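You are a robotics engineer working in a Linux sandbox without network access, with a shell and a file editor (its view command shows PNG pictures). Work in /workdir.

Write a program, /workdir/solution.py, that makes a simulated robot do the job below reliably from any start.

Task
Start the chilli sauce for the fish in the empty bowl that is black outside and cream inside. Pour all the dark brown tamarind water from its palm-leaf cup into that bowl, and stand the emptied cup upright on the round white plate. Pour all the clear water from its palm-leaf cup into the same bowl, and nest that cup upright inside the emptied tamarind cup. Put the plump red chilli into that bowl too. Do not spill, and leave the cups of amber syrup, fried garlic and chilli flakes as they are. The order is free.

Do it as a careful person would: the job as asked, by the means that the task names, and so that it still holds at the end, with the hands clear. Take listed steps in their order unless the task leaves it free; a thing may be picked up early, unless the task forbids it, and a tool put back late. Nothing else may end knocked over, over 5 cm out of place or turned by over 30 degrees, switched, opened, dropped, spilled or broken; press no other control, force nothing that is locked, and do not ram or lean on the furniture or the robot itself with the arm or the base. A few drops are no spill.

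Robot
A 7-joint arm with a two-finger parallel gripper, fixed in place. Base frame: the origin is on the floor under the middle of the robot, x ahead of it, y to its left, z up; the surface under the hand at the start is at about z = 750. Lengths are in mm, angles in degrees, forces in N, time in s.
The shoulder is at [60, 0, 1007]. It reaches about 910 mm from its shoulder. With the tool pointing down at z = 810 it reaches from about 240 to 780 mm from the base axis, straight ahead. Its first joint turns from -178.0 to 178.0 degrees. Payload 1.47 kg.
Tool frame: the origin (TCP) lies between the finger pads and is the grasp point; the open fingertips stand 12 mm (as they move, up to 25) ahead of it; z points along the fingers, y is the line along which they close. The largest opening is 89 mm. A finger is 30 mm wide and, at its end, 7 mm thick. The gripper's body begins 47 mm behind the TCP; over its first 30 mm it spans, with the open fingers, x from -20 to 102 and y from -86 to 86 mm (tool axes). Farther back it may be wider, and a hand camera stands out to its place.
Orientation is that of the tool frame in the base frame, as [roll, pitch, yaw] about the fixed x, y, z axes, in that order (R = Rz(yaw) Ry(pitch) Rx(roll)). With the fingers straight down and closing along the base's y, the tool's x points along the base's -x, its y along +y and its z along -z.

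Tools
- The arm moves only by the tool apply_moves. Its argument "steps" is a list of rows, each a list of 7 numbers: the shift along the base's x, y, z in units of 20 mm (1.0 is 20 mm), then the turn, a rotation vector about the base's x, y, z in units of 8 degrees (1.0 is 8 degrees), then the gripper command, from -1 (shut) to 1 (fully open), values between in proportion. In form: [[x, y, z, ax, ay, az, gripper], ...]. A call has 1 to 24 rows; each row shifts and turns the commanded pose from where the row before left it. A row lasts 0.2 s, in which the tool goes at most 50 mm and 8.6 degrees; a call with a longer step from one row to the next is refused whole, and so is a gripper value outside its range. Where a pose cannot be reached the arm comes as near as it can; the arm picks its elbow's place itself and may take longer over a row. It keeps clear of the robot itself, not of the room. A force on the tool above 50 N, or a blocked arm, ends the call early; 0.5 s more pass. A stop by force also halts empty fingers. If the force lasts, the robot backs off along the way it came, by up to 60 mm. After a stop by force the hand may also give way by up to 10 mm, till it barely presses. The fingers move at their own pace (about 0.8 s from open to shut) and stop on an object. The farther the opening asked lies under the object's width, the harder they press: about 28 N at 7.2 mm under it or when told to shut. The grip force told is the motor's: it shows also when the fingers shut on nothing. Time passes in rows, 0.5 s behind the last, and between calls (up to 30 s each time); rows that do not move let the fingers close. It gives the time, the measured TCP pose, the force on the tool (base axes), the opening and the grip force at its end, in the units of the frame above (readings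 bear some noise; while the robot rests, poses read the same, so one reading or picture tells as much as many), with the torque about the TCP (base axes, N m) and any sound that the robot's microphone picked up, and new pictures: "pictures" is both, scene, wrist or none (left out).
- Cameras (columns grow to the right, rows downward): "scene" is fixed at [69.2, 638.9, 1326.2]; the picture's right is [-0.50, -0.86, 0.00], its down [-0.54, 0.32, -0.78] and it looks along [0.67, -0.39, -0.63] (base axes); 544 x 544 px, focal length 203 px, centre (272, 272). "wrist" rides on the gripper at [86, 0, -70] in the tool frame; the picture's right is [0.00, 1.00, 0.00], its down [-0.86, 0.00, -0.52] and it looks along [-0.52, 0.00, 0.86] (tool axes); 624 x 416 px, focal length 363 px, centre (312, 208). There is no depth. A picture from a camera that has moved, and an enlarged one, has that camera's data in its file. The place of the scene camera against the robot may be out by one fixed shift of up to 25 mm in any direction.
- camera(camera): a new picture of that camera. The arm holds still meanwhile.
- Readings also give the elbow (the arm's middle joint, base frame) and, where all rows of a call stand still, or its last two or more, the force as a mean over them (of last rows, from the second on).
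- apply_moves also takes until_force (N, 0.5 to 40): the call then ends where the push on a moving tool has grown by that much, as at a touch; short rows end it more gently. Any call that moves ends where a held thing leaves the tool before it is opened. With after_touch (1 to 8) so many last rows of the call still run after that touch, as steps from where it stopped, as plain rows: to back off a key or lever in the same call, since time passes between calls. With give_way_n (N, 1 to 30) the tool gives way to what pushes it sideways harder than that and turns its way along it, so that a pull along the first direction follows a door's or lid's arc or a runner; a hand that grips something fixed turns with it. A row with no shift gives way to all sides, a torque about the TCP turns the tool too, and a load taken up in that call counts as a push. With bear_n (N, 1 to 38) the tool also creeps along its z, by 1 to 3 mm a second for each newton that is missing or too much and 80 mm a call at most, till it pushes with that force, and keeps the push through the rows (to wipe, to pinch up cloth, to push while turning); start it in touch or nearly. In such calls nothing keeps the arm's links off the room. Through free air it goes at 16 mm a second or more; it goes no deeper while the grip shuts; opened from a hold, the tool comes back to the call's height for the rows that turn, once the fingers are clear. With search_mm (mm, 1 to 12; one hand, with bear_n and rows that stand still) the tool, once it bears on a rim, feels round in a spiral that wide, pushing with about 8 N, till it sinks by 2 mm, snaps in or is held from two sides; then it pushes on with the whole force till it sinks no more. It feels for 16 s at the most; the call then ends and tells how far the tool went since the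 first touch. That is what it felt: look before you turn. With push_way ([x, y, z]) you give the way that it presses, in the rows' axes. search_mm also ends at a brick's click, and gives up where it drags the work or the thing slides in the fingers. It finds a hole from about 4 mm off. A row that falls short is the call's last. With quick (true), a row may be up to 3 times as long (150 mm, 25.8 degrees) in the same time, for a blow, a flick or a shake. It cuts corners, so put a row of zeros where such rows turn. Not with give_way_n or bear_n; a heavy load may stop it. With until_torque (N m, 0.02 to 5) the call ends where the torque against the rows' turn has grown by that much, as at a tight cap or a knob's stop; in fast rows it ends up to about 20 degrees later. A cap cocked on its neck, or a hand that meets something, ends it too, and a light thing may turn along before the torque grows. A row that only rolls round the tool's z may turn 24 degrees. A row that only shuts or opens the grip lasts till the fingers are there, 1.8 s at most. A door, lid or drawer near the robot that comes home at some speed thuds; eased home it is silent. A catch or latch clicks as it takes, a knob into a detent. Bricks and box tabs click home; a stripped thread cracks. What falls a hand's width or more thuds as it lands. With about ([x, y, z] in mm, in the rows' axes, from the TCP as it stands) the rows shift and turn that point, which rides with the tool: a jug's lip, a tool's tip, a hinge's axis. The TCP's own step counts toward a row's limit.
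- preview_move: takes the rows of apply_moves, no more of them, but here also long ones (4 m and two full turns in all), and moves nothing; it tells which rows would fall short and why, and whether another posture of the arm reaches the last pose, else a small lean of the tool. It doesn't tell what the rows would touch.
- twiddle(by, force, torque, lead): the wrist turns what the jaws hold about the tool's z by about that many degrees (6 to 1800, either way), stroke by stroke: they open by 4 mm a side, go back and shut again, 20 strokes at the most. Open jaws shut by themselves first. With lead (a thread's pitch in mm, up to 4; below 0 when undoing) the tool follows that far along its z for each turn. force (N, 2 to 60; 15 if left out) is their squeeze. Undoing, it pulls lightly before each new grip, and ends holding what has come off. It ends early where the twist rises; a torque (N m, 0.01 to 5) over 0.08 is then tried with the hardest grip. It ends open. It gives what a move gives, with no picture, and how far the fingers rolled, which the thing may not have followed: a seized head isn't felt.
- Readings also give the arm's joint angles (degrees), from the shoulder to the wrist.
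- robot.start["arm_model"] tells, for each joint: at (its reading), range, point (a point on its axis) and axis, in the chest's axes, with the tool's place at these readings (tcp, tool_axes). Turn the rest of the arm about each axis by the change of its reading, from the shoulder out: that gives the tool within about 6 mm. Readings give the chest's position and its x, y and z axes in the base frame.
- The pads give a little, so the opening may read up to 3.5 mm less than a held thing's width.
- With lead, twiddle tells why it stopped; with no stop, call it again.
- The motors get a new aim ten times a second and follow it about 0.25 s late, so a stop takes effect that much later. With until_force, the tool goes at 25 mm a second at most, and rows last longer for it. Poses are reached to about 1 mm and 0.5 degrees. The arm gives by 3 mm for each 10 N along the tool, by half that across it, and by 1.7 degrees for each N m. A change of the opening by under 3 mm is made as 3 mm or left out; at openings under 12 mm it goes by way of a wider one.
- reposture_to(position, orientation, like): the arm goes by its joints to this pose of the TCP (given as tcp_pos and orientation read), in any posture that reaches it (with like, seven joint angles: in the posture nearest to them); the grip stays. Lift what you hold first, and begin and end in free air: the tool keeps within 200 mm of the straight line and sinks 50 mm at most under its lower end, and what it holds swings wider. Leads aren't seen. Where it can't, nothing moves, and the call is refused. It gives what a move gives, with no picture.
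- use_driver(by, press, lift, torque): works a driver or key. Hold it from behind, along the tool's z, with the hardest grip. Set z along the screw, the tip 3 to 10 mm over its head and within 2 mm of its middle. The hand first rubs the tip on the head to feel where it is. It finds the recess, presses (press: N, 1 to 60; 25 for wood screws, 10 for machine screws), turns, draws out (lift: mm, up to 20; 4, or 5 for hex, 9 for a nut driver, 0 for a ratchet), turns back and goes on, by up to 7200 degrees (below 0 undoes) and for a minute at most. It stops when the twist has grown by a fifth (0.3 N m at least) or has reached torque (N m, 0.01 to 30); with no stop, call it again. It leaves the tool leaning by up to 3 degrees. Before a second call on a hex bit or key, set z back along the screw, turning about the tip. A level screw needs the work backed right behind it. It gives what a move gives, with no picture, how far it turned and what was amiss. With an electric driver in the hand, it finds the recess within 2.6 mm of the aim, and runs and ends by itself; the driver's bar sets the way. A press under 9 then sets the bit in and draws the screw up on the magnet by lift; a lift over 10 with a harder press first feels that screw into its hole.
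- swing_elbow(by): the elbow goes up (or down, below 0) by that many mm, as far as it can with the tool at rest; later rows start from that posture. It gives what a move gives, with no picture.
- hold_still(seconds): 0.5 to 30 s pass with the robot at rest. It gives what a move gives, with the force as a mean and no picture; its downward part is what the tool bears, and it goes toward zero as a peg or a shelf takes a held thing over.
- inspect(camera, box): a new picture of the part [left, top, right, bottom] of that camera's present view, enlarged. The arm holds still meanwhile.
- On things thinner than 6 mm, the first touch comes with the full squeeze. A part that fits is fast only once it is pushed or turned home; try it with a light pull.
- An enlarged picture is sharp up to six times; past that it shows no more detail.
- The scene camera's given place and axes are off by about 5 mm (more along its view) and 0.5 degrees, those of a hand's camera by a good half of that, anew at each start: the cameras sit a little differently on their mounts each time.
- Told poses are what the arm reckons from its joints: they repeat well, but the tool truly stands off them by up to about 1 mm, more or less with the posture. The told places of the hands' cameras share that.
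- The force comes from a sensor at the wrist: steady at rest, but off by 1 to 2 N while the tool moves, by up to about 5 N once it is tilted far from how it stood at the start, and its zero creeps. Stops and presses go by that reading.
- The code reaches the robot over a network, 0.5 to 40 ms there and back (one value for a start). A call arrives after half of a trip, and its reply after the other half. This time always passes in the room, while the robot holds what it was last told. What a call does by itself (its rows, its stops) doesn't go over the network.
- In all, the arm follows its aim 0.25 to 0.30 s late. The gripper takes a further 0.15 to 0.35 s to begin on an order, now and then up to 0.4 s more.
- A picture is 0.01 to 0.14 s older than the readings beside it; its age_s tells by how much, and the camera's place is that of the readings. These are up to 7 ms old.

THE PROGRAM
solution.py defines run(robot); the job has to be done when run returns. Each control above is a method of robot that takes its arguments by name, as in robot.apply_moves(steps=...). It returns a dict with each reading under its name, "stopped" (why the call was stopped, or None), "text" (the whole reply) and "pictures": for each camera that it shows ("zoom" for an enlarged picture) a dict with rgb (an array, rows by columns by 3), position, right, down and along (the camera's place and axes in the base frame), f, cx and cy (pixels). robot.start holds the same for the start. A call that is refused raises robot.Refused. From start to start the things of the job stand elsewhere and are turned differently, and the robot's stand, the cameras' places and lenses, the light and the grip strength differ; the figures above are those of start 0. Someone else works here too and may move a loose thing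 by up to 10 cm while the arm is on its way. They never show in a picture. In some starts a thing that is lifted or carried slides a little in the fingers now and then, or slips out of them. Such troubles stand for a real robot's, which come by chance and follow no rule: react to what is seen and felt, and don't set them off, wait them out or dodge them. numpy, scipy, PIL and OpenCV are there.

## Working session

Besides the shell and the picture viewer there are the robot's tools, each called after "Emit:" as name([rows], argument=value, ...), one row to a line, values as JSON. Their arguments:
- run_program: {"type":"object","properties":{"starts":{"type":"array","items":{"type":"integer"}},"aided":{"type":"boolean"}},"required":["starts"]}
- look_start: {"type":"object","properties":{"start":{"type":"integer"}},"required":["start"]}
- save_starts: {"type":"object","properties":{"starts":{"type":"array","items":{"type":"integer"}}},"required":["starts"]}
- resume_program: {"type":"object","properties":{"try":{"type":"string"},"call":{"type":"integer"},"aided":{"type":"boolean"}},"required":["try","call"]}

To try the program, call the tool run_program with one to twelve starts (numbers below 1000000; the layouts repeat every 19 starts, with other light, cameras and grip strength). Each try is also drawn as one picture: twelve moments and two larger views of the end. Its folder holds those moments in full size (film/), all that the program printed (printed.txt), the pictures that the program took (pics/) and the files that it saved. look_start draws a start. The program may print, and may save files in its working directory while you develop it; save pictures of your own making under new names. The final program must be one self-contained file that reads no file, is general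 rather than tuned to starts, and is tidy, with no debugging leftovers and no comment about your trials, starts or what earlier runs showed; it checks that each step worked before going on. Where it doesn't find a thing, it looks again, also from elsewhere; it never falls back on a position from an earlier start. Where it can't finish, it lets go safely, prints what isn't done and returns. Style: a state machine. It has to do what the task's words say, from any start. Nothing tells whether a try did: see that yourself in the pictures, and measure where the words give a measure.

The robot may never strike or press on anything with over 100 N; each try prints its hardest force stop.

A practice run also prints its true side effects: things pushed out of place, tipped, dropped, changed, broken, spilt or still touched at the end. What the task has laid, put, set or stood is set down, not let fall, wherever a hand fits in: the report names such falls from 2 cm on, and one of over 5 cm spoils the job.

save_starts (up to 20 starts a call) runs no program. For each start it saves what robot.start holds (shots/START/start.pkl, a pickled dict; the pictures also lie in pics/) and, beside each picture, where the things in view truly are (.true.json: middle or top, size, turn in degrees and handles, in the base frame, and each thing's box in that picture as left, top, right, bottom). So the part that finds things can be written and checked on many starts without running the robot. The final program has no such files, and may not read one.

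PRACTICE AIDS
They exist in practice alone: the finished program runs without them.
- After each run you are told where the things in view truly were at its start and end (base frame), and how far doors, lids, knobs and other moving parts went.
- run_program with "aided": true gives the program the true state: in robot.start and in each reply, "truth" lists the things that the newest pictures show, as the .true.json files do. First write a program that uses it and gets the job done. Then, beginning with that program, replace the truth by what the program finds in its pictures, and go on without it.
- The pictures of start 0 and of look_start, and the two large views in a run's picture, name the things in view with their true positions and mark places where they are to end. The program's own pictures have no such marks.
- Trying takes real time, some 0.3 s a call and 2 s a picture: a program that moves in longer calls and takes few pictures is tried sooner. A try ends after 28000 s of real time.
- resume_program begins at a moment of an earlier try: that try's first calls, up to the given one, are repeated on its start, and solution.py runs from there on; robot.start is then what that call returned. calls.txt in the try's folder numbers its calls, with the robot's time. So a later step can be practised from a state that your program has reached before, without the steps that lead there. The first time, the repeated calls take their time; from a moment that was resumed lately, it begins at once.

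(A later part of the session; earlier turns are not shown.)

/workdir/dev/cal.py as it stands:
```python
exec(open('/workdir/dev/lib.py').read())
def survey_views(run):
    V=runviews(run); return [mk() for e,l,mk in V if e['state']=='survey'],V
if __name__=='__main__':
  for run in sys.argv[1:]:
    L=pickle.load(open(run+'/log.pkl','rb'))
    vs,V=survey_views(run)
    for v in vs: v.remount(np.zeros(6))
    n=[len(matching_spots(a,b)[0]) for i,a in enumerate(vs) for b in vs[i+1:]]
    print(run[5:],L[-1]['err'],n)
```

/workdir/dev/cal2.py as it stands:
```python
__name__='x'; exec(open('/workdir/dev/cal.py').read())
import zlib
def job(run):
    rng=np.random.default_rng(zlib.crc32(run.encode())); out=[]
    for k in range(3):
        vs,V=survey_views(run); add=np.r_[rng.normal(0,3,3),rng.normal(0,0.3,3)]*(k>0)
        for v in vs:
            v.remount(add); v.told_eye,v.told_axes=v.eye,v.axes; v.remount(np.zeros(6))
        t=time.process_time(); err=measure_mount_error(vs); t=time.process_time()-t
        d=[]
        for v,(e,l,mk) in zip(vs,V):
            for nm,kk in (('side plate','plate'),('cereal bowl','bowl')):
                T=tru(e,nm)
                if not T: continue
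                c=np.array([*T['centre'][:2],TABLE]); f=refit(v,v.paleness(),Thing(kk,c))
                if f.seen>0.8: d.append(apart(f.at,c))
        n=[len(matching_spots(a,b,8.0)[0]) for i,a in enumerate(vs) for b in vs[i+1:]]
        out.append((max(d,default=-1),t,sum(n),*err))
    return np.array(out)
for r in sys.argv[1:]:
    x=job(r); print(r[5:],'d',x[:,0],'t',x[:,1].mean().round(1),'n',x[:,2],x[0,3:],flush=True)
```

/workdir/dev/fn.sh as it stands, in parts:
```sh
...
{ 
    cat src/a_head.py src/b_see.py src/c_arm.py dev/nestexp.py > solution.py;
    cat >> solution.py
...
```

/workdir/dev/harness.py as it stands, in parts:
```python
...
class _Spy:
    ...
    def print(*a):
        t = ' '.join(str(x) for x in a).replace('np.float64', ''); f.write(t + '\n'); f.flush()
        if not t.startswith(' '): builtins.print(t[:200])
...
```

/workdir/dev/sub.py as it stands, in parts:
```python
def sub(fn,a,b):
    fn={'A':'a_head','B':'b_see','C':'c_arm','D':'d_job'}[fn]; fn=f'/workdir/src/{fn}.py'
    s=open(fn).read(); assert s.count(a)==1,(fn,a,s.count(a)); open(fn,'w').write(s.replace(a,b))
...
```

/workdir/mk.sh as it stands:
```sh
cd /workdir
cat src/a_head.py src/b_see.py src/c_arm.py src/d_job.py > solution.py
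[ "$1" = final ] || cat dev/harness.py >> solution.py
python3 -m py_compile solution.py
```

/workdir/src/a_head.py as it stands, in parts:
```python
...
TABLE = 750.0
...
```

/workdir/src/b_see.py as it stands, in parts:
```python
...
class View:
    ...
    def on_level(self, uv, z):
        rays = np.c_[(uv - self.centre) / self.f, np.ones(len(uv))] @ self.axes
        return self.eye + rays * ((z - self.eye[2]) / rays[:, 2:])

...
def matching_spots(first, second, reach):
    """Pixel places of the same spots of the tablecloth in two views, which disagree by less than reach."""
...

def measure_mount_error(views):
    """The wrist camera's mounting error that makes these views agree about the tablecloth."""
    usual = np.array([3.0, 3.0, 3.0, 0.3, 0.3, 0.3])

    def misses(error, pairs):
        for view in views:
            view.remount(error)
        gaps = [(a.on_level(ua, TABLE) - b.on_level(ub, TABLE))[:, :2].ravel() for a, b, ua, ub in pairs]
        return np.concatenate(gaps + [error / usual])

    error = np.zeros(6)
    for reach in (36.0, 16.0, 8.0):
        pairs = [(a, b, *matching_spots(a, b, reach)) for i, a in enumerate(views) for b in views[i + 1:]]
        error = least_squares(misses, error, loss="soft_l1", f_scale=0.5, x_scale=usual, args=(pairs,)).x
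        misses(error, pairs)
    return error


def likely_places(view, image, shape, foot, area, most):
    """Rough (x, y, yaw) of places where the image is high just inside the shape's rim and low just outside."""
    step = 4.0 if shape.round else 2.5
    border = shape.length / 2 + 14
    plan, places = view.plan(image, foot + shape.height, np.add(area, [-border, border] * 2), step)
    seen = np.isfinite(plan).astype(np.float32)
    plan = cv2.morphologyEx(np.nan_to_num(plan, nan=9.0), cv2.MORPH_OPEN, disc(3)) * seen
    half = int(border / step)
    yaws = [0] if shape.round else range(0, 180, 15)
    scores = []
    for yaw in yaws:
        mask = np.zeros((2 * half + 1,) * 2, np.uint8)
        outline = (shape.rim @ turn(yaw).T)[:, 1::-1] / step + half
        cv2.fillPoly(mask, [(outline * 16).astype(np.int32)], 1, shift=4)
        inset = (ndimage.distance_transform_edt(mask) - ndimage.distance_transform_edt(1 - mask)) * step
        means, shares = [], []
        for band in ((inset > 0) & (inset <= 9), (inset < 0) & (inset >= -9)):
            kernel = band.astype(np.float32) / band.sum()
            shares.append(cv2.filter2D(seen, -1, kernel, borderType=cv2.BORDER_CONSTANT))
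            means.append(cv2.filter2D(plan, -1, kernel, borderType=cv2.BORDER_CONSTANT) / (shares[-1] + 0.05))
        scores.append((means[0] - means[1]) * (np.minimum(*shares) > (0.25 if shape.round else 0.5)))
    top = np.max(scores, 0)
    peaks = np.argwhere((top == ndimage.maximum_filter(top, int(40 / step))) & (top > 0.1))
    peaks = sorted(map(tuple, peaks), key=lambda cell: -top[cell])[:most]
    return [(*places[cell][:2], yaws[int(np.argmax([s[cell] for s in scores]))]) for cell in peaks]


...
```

View /tmp/a.png

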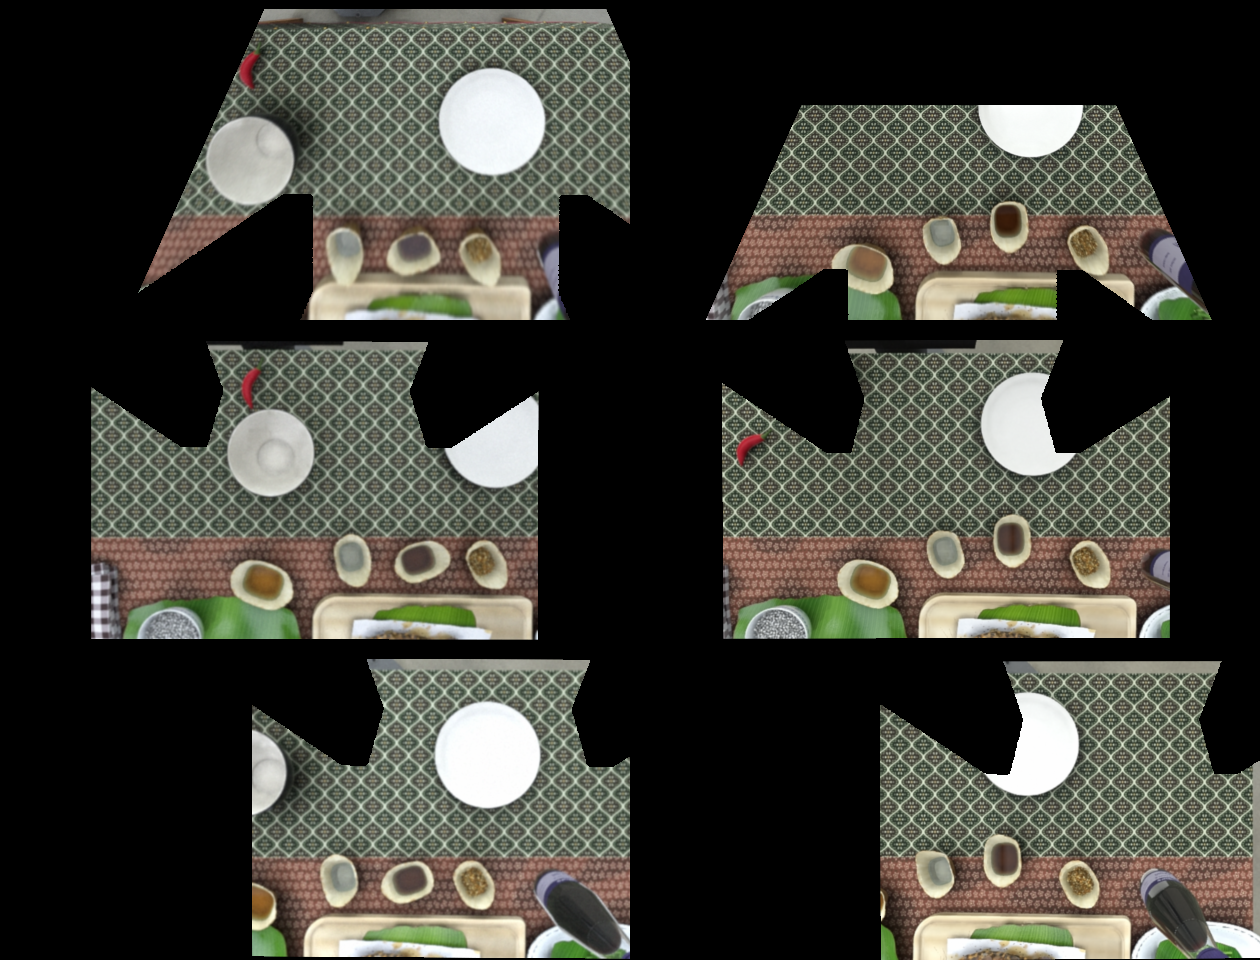

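```bash
cd /workdir && cat dev/sub.py | head -20 && python3 - <<'EOF'
exec(open('dev/sub.py').read())
old=open('src/b_see.py').read()
a=old.index('def measure_mount_error'); b=old.index('def likely_places')
new='''def measure_mount_error(views):
    """The wrist camera's mounting error that makes these views agree about the most spots of the tablecloth.

    The cloth's pattern repeats, so the search is narrow and begins from several guesses.
    """
    usual = np.array([3.0, 3.0, 3.0, 0.3, 0.3, 0.3])

    def remount(error):
        for view in views:
            view.remount(error)

    def misses(error, pairs):
        remount(error)
        gaps = [(a.on_level(ua, TABLE) - b.on_level(ub, TABLE))[:, :2].ravel() for a, b, ua, ub in pairs]
        return np.concatenate(gaps + [error / usual])

    def settle(error):
        for reach in (16.0, 8.0):
            remount(error)
            pairs = [(a, b, *matching_spots(a, b, reach)) for i, a in enumerate(views) for b in views[i + 1:]]
            error = least_squares(misses, error, loss="soft_l1", f_scale=0.5, x_scale=usual, args=(pairs,)).x
        return int(np.sum(np.abs(misses(error, pairs)) < 0.6)), error

    guesses = [np.array([x, y, 0.0, 0.0, 0.0, 0.0]) for x, y in ((0, 0), (6, 6), (6, -6), (-6, 6), (-6, -6))]
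    error = max(map(settle, guesses), key=lambda outcome: outcome[0])[1]
    remount(error)
    return error


'''
open('src/b_see.py','w').write(old[:a]+new+old[b:])
EOF
sed -i 's/rng.normal(0,3,3),rng.normal(0,0.3,3)/rng.normal(0,3.5,3),rng.normal(0,0.35,3)/' dev/cal2.py
(OMP_NUM_THREADS=1 timeout 560 python3 dev/cal2.py runs/036_* > /tmp/c1.txt &  OMP_NUM_THREADS=1 timeout 560 python3 dev/cal2.py runs/025_* > /tmp/c2.txt; wait); cat /tmp/c1.txt /tmp/c2.txt
```

```text
def sub(fn,a,b):
    fn={'A':'a_head','B':'b_see','C':'c_arm','D':'d_job'}[fn]; fn=f'/workdir/src/{fn}.py'
    s=open(fn).read(); assert s.count(a)==1,(fn,a,s.count(a)); open(fn,'w').write(s.replace(a,b))
def cut(fn,a,b,new):
    fn={'A':'a_head','B':'b_see','C':'c_arm','D':'d_job'}[fn]; fn=f'/workdir/src/{fn}.py'
    s=open(fn).read(); assert s.count(a)==1,(fn,a,s.count(a)); i=s.index(a); j=s.index(b,i+1); open(fn,'w').write(s[:i]+new+s[j:])
036_start200 d [1.88 1.9  1.9 ] t 4.4 n [419. 419. 419.] [-2.91 -0.63 -3.    0.37  0.02 -0.04]
036_start212 d [3.17 3.18 3.17] t 4.1 n [389. 389. 389.] [ 3.81  1.71 -2.78 -0.3   0.31 -0.1 ]
036_start213 d [1.61 1.62 1.61] t 4.2 n [297. 297. 297.] [-1.23  2.23  0.27  0.27 -0.27  0.12]
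036_start214 d [3.51 3.48 3.52] t 3.8 n [248. 248. 248.] [ 0.64  1.09  5.97 -0.01  0.31  0.11]
036_start215 d [1.11 1.12 1.12] t 4.3 n [454. 454. 454.] [ 1.1  -0.76 -6.61  0.07  0.15  0.07]
036_start216 d [1.53 1.53 1.5 ] t 4.1 n [307. 307. 309.] [ 3.75 -1.5  -1.42 -0.18 -0.11 -0.06]
036_start217 d [-1. -1. -1.] t 4.2 n [345. 265. 345.] [ 2.49  1.19 -1.38  0.08  0.    0.02]
036_start218 d [1.23 1.24 1.25] t 4.6 n [370. 370. 370.] [ 0.71  1.28 -0.21  0.15  0.26  0.04]
036_start219 d [2.75 2.76 2.75] t 4.5 n [383. 383. 383.] [ 1.44  0.8  -6.76 -0.09  0.31  0.05]
036_start220 d [2.41 2.4  2.42] t 4.6 n [397. 397. 397.] [ 0.    1.74 -2.09  0.1  -0.08 -0.11]
036_start221 d [1.85 1.87 1.87] t 4.3 n [270. 270. 270.] [-3.23  2.   -4.02  0.09 -0.01 -0.25]
036_start222 d [2.44 2.47 2.43] t 4.5 n [332. 332. 332.] [ 6.41 -4.11  2.51 -0.36  0.01 -0.47]
025_start200 d [2.6  2.58 2.63] t 4.2 n [407. 405. 403.] [-2.95 -0.17 -3.43  0.32  0.05 -0.15]
025_start201 d [1.77 1.78 1.8 ] t 3.7 n [261. 260. 260.] [-2.93  2.59 -0.94 -0.02  0.19 -0.07]
025_start202 d [1.34 1.34 1.34] t 4.4 n [339. 339. 339.] [ 0.33  0.58  0.28 -0.18  0.04 -0.26]
025_start203 d [1.49 1.5  1.49] t 4.5 n [372. 372. 372.] [-1.8  -1.85 -5.3  -0.13  0.12  0.24]
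025_start204 d [1.41 1.42 1.44] t 4.8 n [366. 366. 366.] [-0.51 -3.07 -6.76 -0.17 -0.28  0.2 ]
025_start205 d [1.8  1.79 1.8 ] t 4.7 n [376. 376. 376.] [-0.77 -1.72  0.24  0.21  0.1  -0.17]
025_start206 d [1.98 2.   1.99] t 4.5 n [354. 354. 355.] [ 1.68 -1.08 -6.38 -0.03 -0.2  -0.24]
025_start207 d [0.97 0.98 0.96] t 4.6 n [320. 320. 321.] [ 1.51 -0.86 -3.56  0.01  0.24 -0.27]
025_start208 d [1.39 1.43 1.41] t 4.8 n [357. 357. 357.] [-0.07  0.06  4.09 -0.15  0.12  0.31]
025_start209 d [2.19 2.18 2.18] t 4.7 n [364. 364. 364.] [ 0.1   0.42  1.4   0.16 -0.31 -0.21]
025_start210 d [ 1.6   1.58 15.73] t 4.5 n [352. 352. 286.] [ 0.    2.27  3.66  0.12 -0.07 -0.11]
025_start211 d [2.14 2.14 2.15] t 4.1 n [308. 308. 308.] [ 0.26  0.44  0.81 -0.09 -0.16  0.04]
```

```bash
cd /workdir && cat > dev/cal4.py <<'EOF'
__name__='x'; exec(open('/workdir/dev/cal.py').read())
import zlib
for run in sys.argv[1:]:
    rng=np.random.default_rng(zlib.crc32(run.encode()))
    for k in range(3):
        vs,V=survey_views(run); add=np.r_[rng.normal(0,3.5,3),rng.normal(0,0.35,3)]*(k>0)
        for v in vs:
            v.remount(add); v.told_eye,v.told_axes=v.eye,v.axes; v.remount(np.zeros(6))
        err=measure_mount_error(vs)
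        if k==0: e0=err
        print(run,k,'true',e0-add,'got',err)
EOF
python3 dev/cal4.py runs/036_start217 runs/025_start210
```

```text
runs/036_start217 0 true [ 2.49  1.19 -1.38  0.08  0.    0.02] got [ 2.49  1.19 -1.38  0.08  0.    0.02]
runs/036_start217 1 true [-6.97  4.84 -4.66  1.19 -0.28  0.09] got [ 4.6  -4.58 -4.82  0.86 -0.26  0.09]
runs/036_start217 2 true [1.74 3.54 3.2  0.68 0.01 0.09] got [1.77 3.78 3.17 0.65 0.02 0.09]
runs/025_start210 0 true [ 0.    2.27  3.66  0.12 -0.07 -0.11] got [ 0.    2.27  3.66  0.12 -0.07 -0.11]
runs/025_start210 1 true [ 2.29  4.36 -0.02 -0.42 -0.15  0.27] got [ 2.32  4.17 -0.01 -0.4  -0.15  0.27]
runs/025_start210 2 true [-1.68  6.88  8.15  0.66  0.16 -0.38] got [ 9.65 -5.34  7.61  0.73  0.14 -0.39]
```

```bash
cd /workdir && sh mk.sh && cat dev/harness.py && cat dev/sum.py
```

```text
# ---- development harness
import pickle as _pk
FAULTS={}
class _Spy:
    def __init__(s, robot):
        s._r = robot; s.Refused = robot.Refused; s.start = robot.start; s.log = []; s.n = 0; s.job = None
    def __getattr__(s, name):
        f = getattr(s._r, name)
        def g(**k):
            key=(s.state, s.job.item)
            if name=='apply_moves' and key in FAULTS and s.job.arm.holding:
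                FAULTS[key]-=1
                if FAULTS[key]<0:
                    del FAULTS[key]; print('INJECT drop',key,s.n)
                    s._r.apply_moves(steps=[[0,0,0,0,0,0,min(1,2*(s.job.arm.opening+14)/89-1)]])
            r = f(**k); s.n += 1
            j = s.job
            s.log.append(dict(n=s.n, name=name, reply={a: b for a, b in r.items() if a != 'pictures'}, item=j.item, flip=j.flip, hold=(j.arm.hold.shift, j.arm.hold.axes), held=j.arm.holding, err=j.arm.mount_error, state=s.state))
            if r.get('stopped') and 'as much as was asked' not in r['stopped']: print('  #', s.n, 'STOPPED', r['stopped'][:150])
            for line in r['text'].split('\n'):
                if 'sound' in line or 'out of reach' in line: print('  #', s.n, line[:200])
            return r
        return g
def run(robot):
    np.set_printoptions(suppress=True, precision=1, linewidth=170)
    import builtins, traceback, sys
    f = open('log.txt', 'w')
    global print
    def print(*a):
        t = ' '.join(str(x) for x in a).replace('np.float64', ''); f.write(t + '\n'); f.flush()
        if not t.startswith(' '): builtins.print(t[:200])
    spy = _Spy(robot); job = Job(spy); spy.job = job; spy.state = ''
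    for name in ('survey', 'choose', 'pick', 'lay_chilli', 'pour', 'park', 'check', 'retire', 'stand', 'nest'):
        if hasattr(job, name):
            def mk(fn, name):
                def w():
                    spy.state = name; print(' >', name, job.item, 'call', spy.n, 't', job.arm.reading['clock'], 'J', job.arm.reading['joint angles'])
                    return fn()
                w.__name__ = name
                return w
            setattr(job, name, mk(getattr(job, name), name))
    G=globals()
    def wrapf(name,fmt):
        fn=G[name]
        def w(*a,**k):
            r=fn(*a,**k); print('  '+name,spy.n,fmt(r,a)); return r
        G[name]=w
    wrapf('likeness',lambda r,a:'%d:%.2f'%(a[3],r)); wrapf('gap_share',lambda r,a:'%.2f sup %.2f'%(r,a[1].support)); wrapf('holds_liquid',lambda r,a:r); wrapf('chilli_shows_in',lambda r,a:r)
    def wrapm(name,fmt):
        fn=getattr(job,name)
        def w(*a,**k):
            r=fn(*a,**k); t=fmt(r,a)
            if t: print('  '+name,spy.n,t)
            return r
        setattr(job,name,w)
    wrapm('sight_again',lambda r,a:'%s %.2f %.2f %.1f'%(r.kind,r.support,r.seen,apart(r.at,a[0].at)) if r else 'GONE '+a[0].kind)
    wrapm('touch_down',lambda r,a:'%.1f'%r)
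    wrapm('level_cup',lambda r,a:job.roll and 'roll %.0f'%job.roll)
    wrapm('spot',lambda r,a:'%s %.2f %.2f'%(r.kind,r.support,r.seen) if r else 'NONE '+a[0])
    try: job.run()
    finally: _pk.dump(spy.log, open('log.pkl', 'wb'))
exec(open('/workdir/dev/lib.py').read())
import re
for run in sys.argv[1:]:
    L=pickle.load(open(run+'/log.pkl','rb')); last={}
    for e in L:
        for t in e['reply'].get('truth',[]): last[t['name']]=t
    T,W,C,B,P=[last[n] for n in ('tamarind cup','water cup','plump red chilli','cereal bowl','side plate')]
    log=open(run+'/log.txt').read()
    def col(pat,f=float): return [f(x) for x in re.findall(pat,log)]
    l1=col(r'likeness \d+ 1:(\S+)'); 
    print(run[5:],'tilt',T['tilt'],W['tilt'],'z',W['centre'][2],'| l1',l1,'td',col(r'touch_down \d+ (\S+)'),'l3',col(r'likeness \d+ 3:(\S+)')[-1:],'gap',min(col(r'gap_share \d+ (\S+)')[-2:],default=0),
      'minsup',min(col(r'sight_again \d+ \w+ (\d\.\d+)')),min(col(r'spot \d+ \w+ (\d\.\d+)')),*col(r'(GONE \w+|NONE \w+|holds_liquid \d+ True|chilli_shows_in \d+ False)',str))
```

Emit:
run_program(starts=[222], aided=true)

```text
start 222: the program ran to its end; ended at 220 s after 139 calls; force stops 0; side effects: none; picture: runs/037_start222/film.png
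truly, at the start (base frame, mm): tamarind cup middle [512.0, 340.0, 772.0], turned -90.0 degrees; cereal bowl middle [433.0, 134.0, 784.0], turned -91.0 degrees; side plate middle [306.0, 334.0, 760.0], turned 86.0 degrees; water cup middle [549.0, -58.0, 774.0], turned -105.0 degrees; plump red chilli middle [392.0, -138.0, 759.0], turned 166.0 degrees; cap middle [637.0, 521.0, 1034.0], turned -90.0 degrees
truly, at the end (base frame, mm): tamarind cup middle [310.0, 333.0, 778.0], turned -34.0 degrees; cereal bowl middle [433.0, 134.0, 784.0], turned -91.0 degrees; side plate middle [306.0, 334.0, 760.0], turned 86.0 degrees; water cup middle [309.0, 334.0, 786.0], turned -36.0 degrees; plump red chilli middle [431.0, 130.0, 771.0], turned -162.0 degrees; cap middle [637.0, 521.0, 1034.0], turned -90.0 degrees; garlic cup middle [626.0, 370.0, 770.0], turned 28.0 degrees; palm syrup cup middle [662.0, -46.0, 770.0], turned -110.0 degrees; small banana leaf middle [772.0, 255.0, 771.0], its own corners [[715.0, 347.0, 775.0], [714.0, 170.0, 774.0], [828.0, 165.0, 770.0], [838.0, 341.0, 770.0]], 100% lying open
```

```bash
cd /workdir && sh mk.sh final && awk 'length>120' solution.py; python3 -m pyflakes solution.py 2>&1 | head; grep -n "open(\|truth\|pickle" solution.py; tail -5 solution.py; cp solution.py dev/final_v1.py
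```

```text
python3.13: No module named pyflakes
        raise Setback("the arm cannot tip the cup over the bowl")


def run(robot):
    Job(robot).run()
```

Emit:
run_program(starts=[300,301,302,303,304,305,306,307,308,309,310,311])

```text
start 300: the program ran to its end; ended at 222 s after 137 calls; force stops 0; side effects: none; picture: runs/038_start300/film.png
truly, at the start (base frame, mm): tamarind cup middle [633.0, 312.0, 772.0], turned -104.0 degrees; cereal bowl middle [479.0, 3.0, 784.0], turned 106.0 degrees; side plate middle [311.0, 399.0, 760.0], turned 117.0 degrees; water cup middle [496.0, 272.0, 774.0], turned -84.0 degrees; plump red chilli middle [314.0, -289.0, 759.0], turned -107.0 degrees
truly, at the end (base frame, mm): tamarind cup middle [311.0, 401.0, 778.0], turned -32.0 degrees; cereal bowl middle [479.0, 3.0, 784.0], turned 106.0 degrees; side plate middle [311.0, 399.0, 760.0], turned 117.0 degrees; water cup middle [310.0, 401.0, 786.0], turned -32.0 degrees; plump red chilli middle [482.0, -2.0, 772.0], turned 4.0 degrees; palm syrup cup middle [662.0, 4.0, 770.0], turned -110.0 degrees

start 301: the program ran to its end; ended at 228 s after 138 calls; force stops 0; side effects: none; picture: runs/038_start301/film.png
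truly, at the start (base frame, mm): tamarind cup middle [459.0, 210.0, 772.0], turned -173.0 degrees; cereal bowl middle [449.0, 13.0, 784.0], turned 94.0 degrees; side plate middle [492.0, 531.0, 760.0], turned 98.0 degrees; water cup middle [608.0, 141.0, 774.0], turned -175.0 degrees; plump red chilli middle [554.0, -182.0, 759.0], turned -130.0 degrees
truly, at the end (base frame, mm): tamarind cup middle [493.0, 533.0, 778.0], turned -39.0 degrees; cereal bowl middle [449.0, 13.0, 784.0], turned 94.0 degrees; side plate middle [492.0, 531.0, 760.0], turned 98.0 degrees; water cup middle [492.0, 534.0, 786.0], turned -39.0 degrees; plump red chilli middle [446.0, 13.0, 771.0], turned 178.0 degrees; cap middle [687.0, 521.0, 1034.0], turned -90.0 degrees; garlic cup middle [676.0, 370.0, 770.0], turned 28.0 degrees; palm syrup cup middle [712.0, -46.0, 770.0], turned -110.0 degrees

start 302: the program ran to its end; ended at 326 s after 194 calls; force stops 0; side effects: spilled 17 ml or g; something was spilt; picture: runs/038_start302/film.png
truly, at the start (base frame, mm): tamarind cup middle [575.0, 254.0, 772.0], turned -170.0 degrees; cereal bowl middle [441.0, -83.0, 784.0], turned 102.0 degrees; side plate middle [396.0, 482.0, 760.0], turned -112.0 degrees; water cup middle [621.0, 146.0, 774.0], turned 172.0 degrees; plump red chilli middle [278.0, -183.0, 759.0], turned -49.0 degrees; cap middle [637.0, 521.0, 1034.0], turned -90.0 degrees
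truly, at the end (base frame, mm): tamarind cup middle [399.0, 481.0, 778.0], turned -34.0 degrees; cereal bowl middle [441.0, -83.0, 784.0], turned 102.0 degrees; side plate middle [396.0, 482.0, 760.0], turned -112.0 degrees; water cup middle [621.0, 146.0, 774.0], turned 172.0 degrees; plump red chilli middle [444.0, -88.0, 770.0], turned -7.0 degrees; cap middle [637.0, 521.0, 1034.0], turned -90.0 degrees; palm syrup cup middle [662.0, -46.0, 770.0], turned -110.0 degrees; garlic cup middle [634.0, 374.0, 770.0], turned 30.0 degrees; small banana leaf middle [772.0, 255.0, 771.0], its own corners [[715.0, 347.0, 775.0], [714.0, 170.0, 774.0], [828.0, 165.0, 770.0], [838.0, 341.0, 770.0]], 100% lying open
pick: the thing slipped out of the fingers
pick: the water cannot be found
pick: the water cannot be found
pick: the water cannot be found
pick: the water cannot be found
pick: the water cannot be found
pick: the water cannot be found
pick: the water cannot be found
pick: the water cannot be found
Not done: the clear water is not all in the bowl.
Not done: the water cup is not nested in the tamarind cup.
Not done: the water cup was not seen to come to rest upright.

start 303: the program ran to its end; ended at 231 s after 138 calls; force stops 0; side effects: none; picture: runs/038_start303/film.png
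truly, at the start (base frame, mm): tamarind cup middle [501.0, 391.0, 772.0], turned 87.0 degrees; cereal bowl middle [366.0, 140.0, 784.0], turned -21.0 degrees; side plate middle [317.0, 390.0, 760.0], turned -117.0 degrees; water cup middle [593.0, 201.0, 774.0], turned -35.0 degrees; plump red chilli middle [393.0, -260.0, 759.0], turned -113.0 degrees
truly, at the end (base frame, mm): tamarind cup middle [314.0, 389.0, 778.0], turned 149.0 degrees; cereal bowl middle [366.0, 140.0, 784.0], turned -21.0 degrees; side plate middle [317.0, 390.0, 760.0], turned -117.0 degrees; water cup middle [314.0, 389.0, 786.0], turned 148.0 degrees; plump red chilli middle [370.0, 139.0, 771.0], turned 32.0 degrees; palm syrup cup middle [662.0, 54.0, 770.0], turned -110.0 degrees

start 304: the program ran to its end; ended at 253 s after 165 calls; force stops 0; side effects: spilled 3 ml or g; something was spilt; picture: runs/038_start304/film.png
truly, at the start (base frame, mm): tamarind cup middle [606.0, 247.0, 772.0], turned -175.0 degrees; cereal bowl middle [331.0, 125.0, 784.0], turned 173.0 degrees; side plate middle [304.0, 355.0, 760.0], turned 108.0 degrees; water cup middle [625.0, 127.0, 774.0], turned -103.0 degrees; plump red chilli middle [558.0, -192.0, 759.0], turned -154.0 degrees; cap middle [637.0, 521.0, 1034.0], turned -90.0 degrees
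truly, at the end (base frame, mm): tamarind cup middle [299.0, 356.0, 778.0], turned -39.0 degrees; cereal bowl middle [329.0, 125.0, 784.0], turned 173.0 degrees; side plate middle [304.0, 355.0, 760.0], turned 108.0 degrees; water cup middle [298.0, 357.0, 786.0], turned -37.0 degrees; plump red chilli middle [327.0, 122.0, 771.0], turned -157.0 degrees; cap middle [637.0, 521.0, 1034.0], turned -90.0 degrees; garlic cup middle [626.0, 370.0, 770.0], turned 28.0 degrees; palm syrup cup middle [662.0, -46.0, 770.0], turned -110.0 degrees; small banana leaf middle [772.0, 255.0, 771.0], its own corners [[715.0, 347.0, 775.0], [714.0, 170.0, 774.0], [828.0, 165.0, 770.0], [838.0, 341.0, 770.0]], 100% lying open
pick: the thing slipped out of the fingers

start 305: the program ran to its end; ended at 247 s after 158 calls; force stops 0; side effects: spilled 5 ml or g; something was spilt; picture: runs/038_start305/film.png
truly, at the start (base frame, mm): tamarind cup middle [620.0, 214.0, 772.0], turned 5.0 degrees; cereal bowl middle [321.0, -62.0, 784.0], turned -139.0 degrees; side plate middle [405.0, 219.0, 760.0], turned 116.0 degrees; water cup middle [542.0, 16.0, 774.0], turned 175.0 degrees; plump red chilli middle [592.0, -196.0, 759.0], turned -4.0 degrees
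truly, at the end (base frame, mm): tamarind cup middle [403.0, 222.0, 778.0], turned 122.0 degrees; cereal bowl middle [321.0, -62.0, 784.0], turned -139.0 degrees; side plate middle [405.0, 219.0, 760.0], turned 116.0 degrees; water cup middle [403.0, 221.0, 786.0], turned 123.0 degrees; plump red chilli middle [323.0, -63.0, 771.0], turned -8.0 degrees; cap middle [637.0, 521.0, 1034.0], turned -90.0 degrees; garlic cup middle [626.0, 370.0, 770.0], turned 28.0 degrees; palm syrup cup middle [662.0, -46.0, 770.0], turned -110.0 degrees; small banana leaf middle [772.0, 255.0, 771.0], its own corners [[715.0, 347.0, 775.0], [714.0, 170.0, 774.0], [828.0, 165.0, 770.0], [838.0, 341.0, 770.0]], 100% lying open
pick: the thing slipped out of the fingers

start 306: the program ran to its end; ended at 230 s after 143 calls; force stops 0; side effects: none; picture: runs/038_start306/film.png
truly, at the start (base frame, mm): tamarind cup middle [574.0, 274.0, 772.0], turned 153.0 degrees; cereal bowl middle [327.0, 159.0, 784.0], turned 151.0 degrees; side plate middle [309.0, 516.0, 760.0], turned 42.0 degrees; water cup middle [522.0, 136.0, 774.0], turned -27.0 degrees; plump red chilli middle [558.0, -259.0, 759.0], turned -98.0 degrees
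truly, at the end (base frame, mm): tamarind cup middle [306.0, 516.0, 778.0], turned -28.0 degrees; cereal bowl middle [327.0, 159.0, 784.0], turned 151.0 degrees; side plate middle [309.0, 516.0, 760.0], turned 42.0 degrees; water cup middle [305.0, 517.0, 786.0], turned -27.0 degrees; plump red chilli middle [329.0, 160.0, 772.0], turned 34.0 degrees; palm syrup cup middle [662.0, 4.0, 770.0], turned -110.0 degrees; cap middle [637.0, 571.0, 1034.0], turned -90.0 degrees

start 307: the program ran to its end; ended at 239 s after 144 calls; force stops 0; side effects: none; picture: runs/038_start307/film.png
truly, at the start (base frame, mm): tamarind cup middle [633.0, 312.0, 772.0], turned -104.0 degrees; cereal bowl middle [421.0, 3.0, 784.0], turned -6.0 degrees; side plate middle [335.0, 519.0, 760.0], turned -149.0 degrees; water cup middle [501.0, 268.0, 774.0], turned 2.0 degrees; plump red chilli middle [326.0, -169.0, 759.0], turned 68.0 degrees
truly, at the end (base frame, mm): tamarind cup middle [333.0, 520.0, 778.0], turned -34.0 degrees; cereal bowl middle [421.0, 3.0, 784.0], turned -6.0 degrees; side plate middle [335.0, 519.0, 760.0], turned -149.0 degrees; water cup middle [333.0, 520.0, 786.0], turned -34.0 degrees; plump red chilli middle [418.0, 4.0, 772.0], turned -177.0 degrees; palm syrup cup middle [662.0, 4.0, 770.0], turned -110.0 degrees

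start 308: the program ran to its end; ended at 231 s after 138 calls; force stops 0; side effects: none; picture: runs/038_start308/film.png
truly, at the start (base frame, mm): tamarind cup middle [581.0, 262.0, 772.0], turned -65.0 degrees; cereal bowl middle [333.0, 56.0, 784.0], turned -70.0 degrees; side plate middle [391.0, 520.0, 760.0], turned 52.0 degrees; water cup middle [607.0, 150.0, 774.0], turned 6.0 degrees; plump red chilli middle [543.0, 34.0, 759.0], turned -108.0 degrees
truly, at the end (base frame, mm): tamarind cup middle [390.0, 519.0, 778.0], turned -33.0 degrees; cereal bowl middle [333.0, 57.0, 784.0], turned -68.0 degrees; side plate middle [391.0, 520.0, 760.0], turned 52.0 degrees; water cup middle [389.0, 520.0, 786.0], turned -32.0 degrees; plump red chilli middle [329.0, 57.0, 771.0], turned -177.0 degrees; palm syrup cup middle [662.0, 4.0, 770.0], turned -110.0 degrees

start 309: the program ran to its end; ended at 221 s after 137 calls; force stops 0; side effects: none; picture: runs/038_start309/film.png
truly, at the start (base frame, mm): tamarind cup middle [621.0, 347.0, 772.0], turned -72.0 degrees; cereal bowl middle [424.0, 76.0, 784.0], turned -5.0 degrees; side plate middle [383.0, 495.0, 760.0], turned -116.0 degrees; water cup middle [615.0, 221.0, 774.0], turned -169.0 degrees; plump red chilli middle [278.0, 29.0, 759.0], turned 169.0 degrees
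truly, at the end (base frame, mm): tamarind cup middle [382.0, 492.0, 778.0], turned -31.0 degrees; cereal bowl middle [421.0, 77.0, 784.0], turned -4.0 degrees; side plate middle [383.0, 495.0, 760.0], turned -116.0 degrees; water cup middle [382.0, 492.0, 786.0], turned -31.0 degrees; plump red chilli middle [418.0, 76.0, 771.0], turned 163.0 degrees; palm syrup cup middle [662.0, 54.0, 770.0], turned -110.0 degrees

start 310: the program ran to its end; ended at 235 s after 145 calls; force stops 0; side effects: none; picture: runs/038_start310/film.png
truly, at the start (base frame, mm): tamarind cup middle [583.0, 277.0, 772.0], turned 5.0 degrees; cereal bowl middle [340.0, 131.0, 784.0], turned -92.0 degrees; side plate middle [309.0, 350.0, 760.0], turned -1.0 degrees; water cup middle [531.0, -57.0, 774.0], turned 87.0 degrees; plump red chilli middle [373.0, -328.0, 759.0], turned 151.0 degrees; cap middle [637.0, 571.0, 1034.0], turned -90.0 degrees
truly, at the end (base frame, mm): tamarind cup middle [310.0, 351.0, 778.0], turned 141.0 degrees; cereal bowl middle [340.0, 131.0, 784.0], turned -92.0 degrees; side plate middle [309.0, 350.0, 760.0], turned -1.0 degrees; water cup middle [311.0, 351.0, 786.0], turned 141.0 degrees; plump red chilli middle [337.0, 130.0, 771.0], turned -161.0 degrees; palm syrup cup middle [662.0, 4.0, 770.0], turned -110.0 degrees; cap middle [637.0, 571.0, 1034.0], turned -90.0 degrees

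start 311: the program ran to its end; ended at 266 s after 168 calls; force stops 0; side effects: none; picture: runs/038_start311/film.png
truly, at the start (base frame, mm): tamarind cup middle [466.0, 355.0, 772.0], turned -86.0 degrees; cereal bowl middle [457.0, 150.0, 784.0], turned -71.0 degrees; side plate middle [408.0, 607.0, 760.0], turned -106.0 degrees; water cup middle [618.0, 197.0, 774.0], turned -122.0 degrees; plump red chilli middle [561.0, -148.0, 759.0], turned -118.0 degrees
truly, at the end (base frame, mm): tamarind cup middle [409.0, 608.0, 778.0], turned -28.0 degrees; cereal bowl middle [455.0, 149.0, 784.0], turned -72.0 degrees; side plate middle [408.0, 607.0, 760.0], turned -106.0 degrees; water cup middle [409.0, 608.0, 786.0], turned -28.0 degrees; plump red chilli middle [452.0, 147.0, 771.0], turned -164.0 degrees; palm syrup cup middle [662.0, 54.0, 770.0], turned -110.0 degrees
```

```bash
cd /workdir && ls runs/038_start302 runs/038_start302/film | head -40; sed -n 1,200p runs/038_start302/calls.txt | cut -c1-150 | sed -n 78,112p
```

```text
runs/038_start302:
calls.txt
film
film.png
pics
printed.txt
solution.py

runs/038_start302/film:
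00_0s.png
01_29s.png
02_50s.png
03_68s.png
04_85s.png
05_109s.png
06_140s.png
07_169s.png
08_203s.png
09_240s.png
10_285s.png
11_326s.png
78 131.6 s apply_moves
79 136.4 s apply_moves
80 137.9 s apply_moves
81 137.9 s camera
82 139.5 s apply_moves
83 139.5 s camera
84 142.2 s apply_moves
85 142.2 s camera
86 143.6 s apply_moves
87 144.7 s apply_moves
88 144.7 s camera
89 146.5 s apply_moves
90 147.4 s apply_moves
91 151.1 s apply_moves
92 151.1 s camera
93 152.0 s apply_moves
94 155.0 s apply_moves
95 155.0 s camera
96 157.5 s apply_moves
97 157.5 s camera
98 160.7 s apply_moves
99 160.7 s camera
100 164.6 s apply_moves
101 164.6 s camera
102 169.4 s apply_moves
103 169.4 s camera
104 171.9 s apply_moves
105 173.8 s apply_moves
106 173.8 s camera
107 177.8 s apply_moves
108 177.8 s camera
109 178.7 s apply_moves
110 181.5 s apply_moves
111 181.5 s camera
112 185.7 s apply_moves
```

View /workdir/runs/038_start302/film.png

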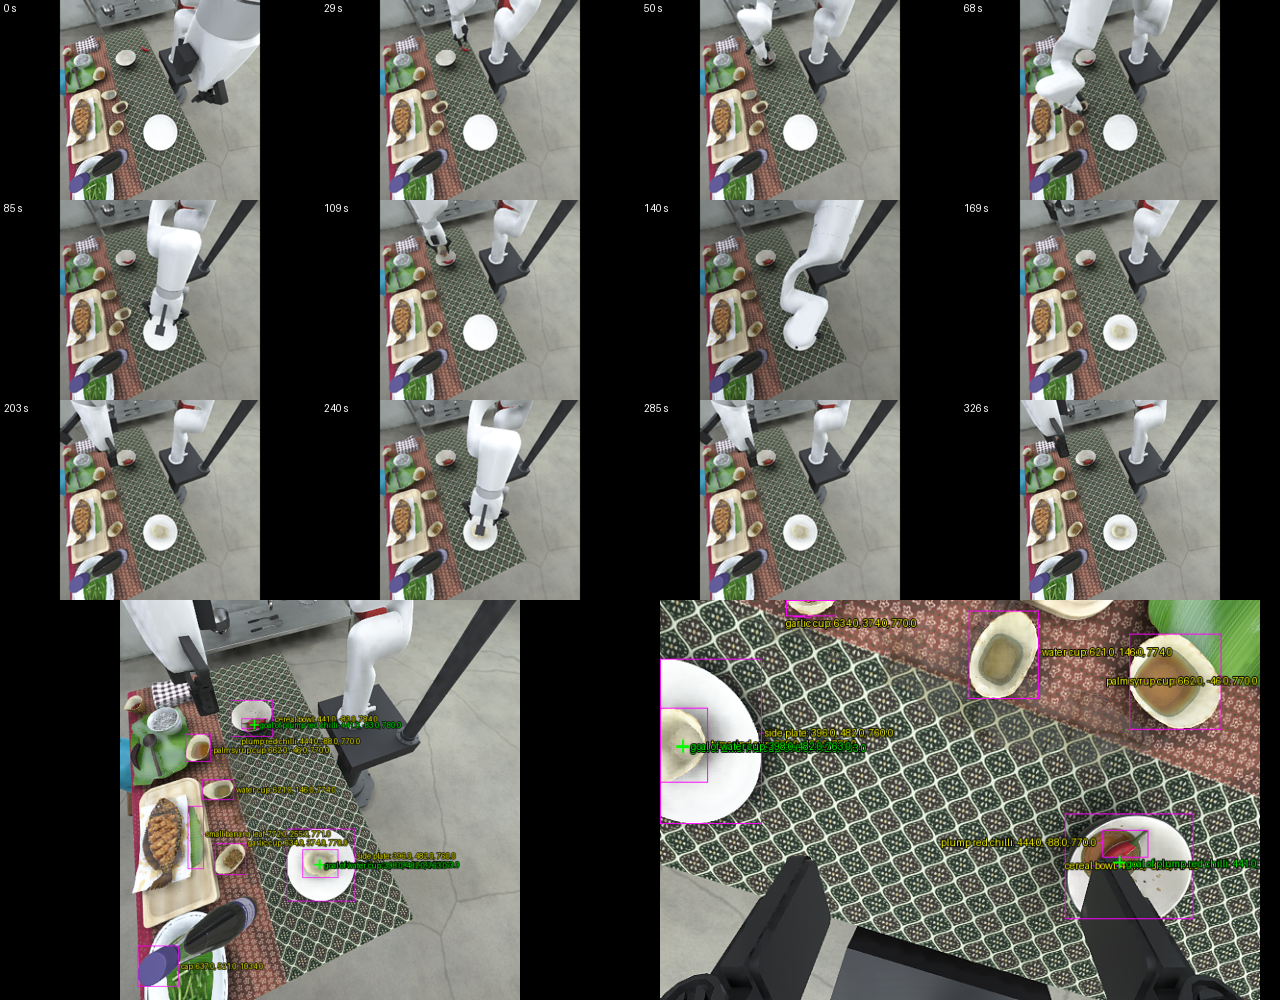

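```bash
cd /workdir && cat dev/pic.py; sed -n 28,60p runs/038_start302/calls.txt | tr '\n' ';'; ls runs/038_start302/pics | head -80 | grep png | tr '\n' ' '
```

```text
exec(open('/workdir/dev/lib.py').read())
V={e['n']:mk for e,l,mk in runviews(sys.argv[1])}
ims=[]
for n in sys.argv[2:]:
    v=V[int(n)](); im=cv2.imread(v.file); cv2.putText(im,n,(2,14),0,0.5,(0,0,255),1); ims.append(im)
cv2.imwrite('/tmp/a.png',np.hstack(ims)); print('ok')
28 49.6 s apply_moves;29 50.6 s apply_moves;30 51.7 s apply_moves;31 53.4 s apply_moves;32 55.0 s apply_moves;33 55.0 s camera;34 56.6 s apply_moves;35 59.4 s apply_moves;36 59.4 s camera;37 62.2 s apply_moves;38 63.5 s apply_moves;39 63.5 s camera;40 65.5 s apply_moves;41 65.5 s camera;42 67.6 s apply_moves;43 69.0 s apply_moves;44 70.3 s apply_moves;45 70.3 s camera;46 73.1 s apply_moves;47 74.3 s apply_moves;48 75.6 s apply_moves;49 77.0 s apply_moves;50 79.9 s apply_moves;51 79.9 s camera;52 83.7 s apply_moves;53 83.7 s camera;54 85.3 s apply_moves;55 87.9 s apply_moves;56 87.9 s camera;57 90.3 s apply_moves;58 90.3 s camera;59 93.5 s apply_moves;60 94.8 s apply_moves;000_scene.png 000_wrist.png 001_wrist.png 004_wrist.png 007_wrist.png 009_wrist.png 013_wrist.png 017_wrist.png 019_wrist.png 026_wrist.png 030_wrist.png 032_wrist.png 040_wrist.png 043_wrist.png 047_wrist.png 049_wrist.png 054_wrist.png 062_wrist.png 064_wrist.png 068_wrist.png 070_wrist.png 074_wrist.png 076_wrist.png 081_wrist.png 085_wrist.png 087_wrist.png 094_wrist.png 099_wrist.png 102_wrist.png 104_wrist.png 107_wrist.png 112_wrist.png 115_wrist.png 118_wrist.png 120_wrist.png 122_wrist.png 125_wrist.png 128_wrist.png 130_wrist.png 134_wrist.png 
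```

```bash
cd /workdir && cat > dev/pics.py <<'EOF'
import sys,glob,cv2,numpy as np
run=sys.argv[1]
calls=[int(l.split()[0]) for l in open(run+'/calls.txt') if l.strip().endswith('camera')]
fs=sorted(glob.glob(run+'/pics/*_wrist.png'))[1:]
F=dict(zip(calls,fs)); ims=[]
for n in sys.argv[2:]:
    im=cv2.imread(F[int(n)]); cv2.putText(im,n,(2,14),0,0.5,(0,0,255),1); ims.append(im)
if len(ims)%2 and len(ims)>1: ims.append(ims[0]*0)
cv2.imwrite('/tmp/a.png',np.vstack([np.hstack(ims[i:i+2]) for i in range(0,len(ims),2)])); print('ok')
EOF
python3 dev/pics.py runs/038_start302 39 45 58 95; grep camera runs/038_start302/calls.txt | cut -d' ' -f1 | head -30 | tr '\n' ' '
```

```text
ok
1 4 6 8 11 14 16 22 25 27 33 36 39 41 45 51 53 56 58 61 63 67 70 72 77 81 83 85 88 92 
```

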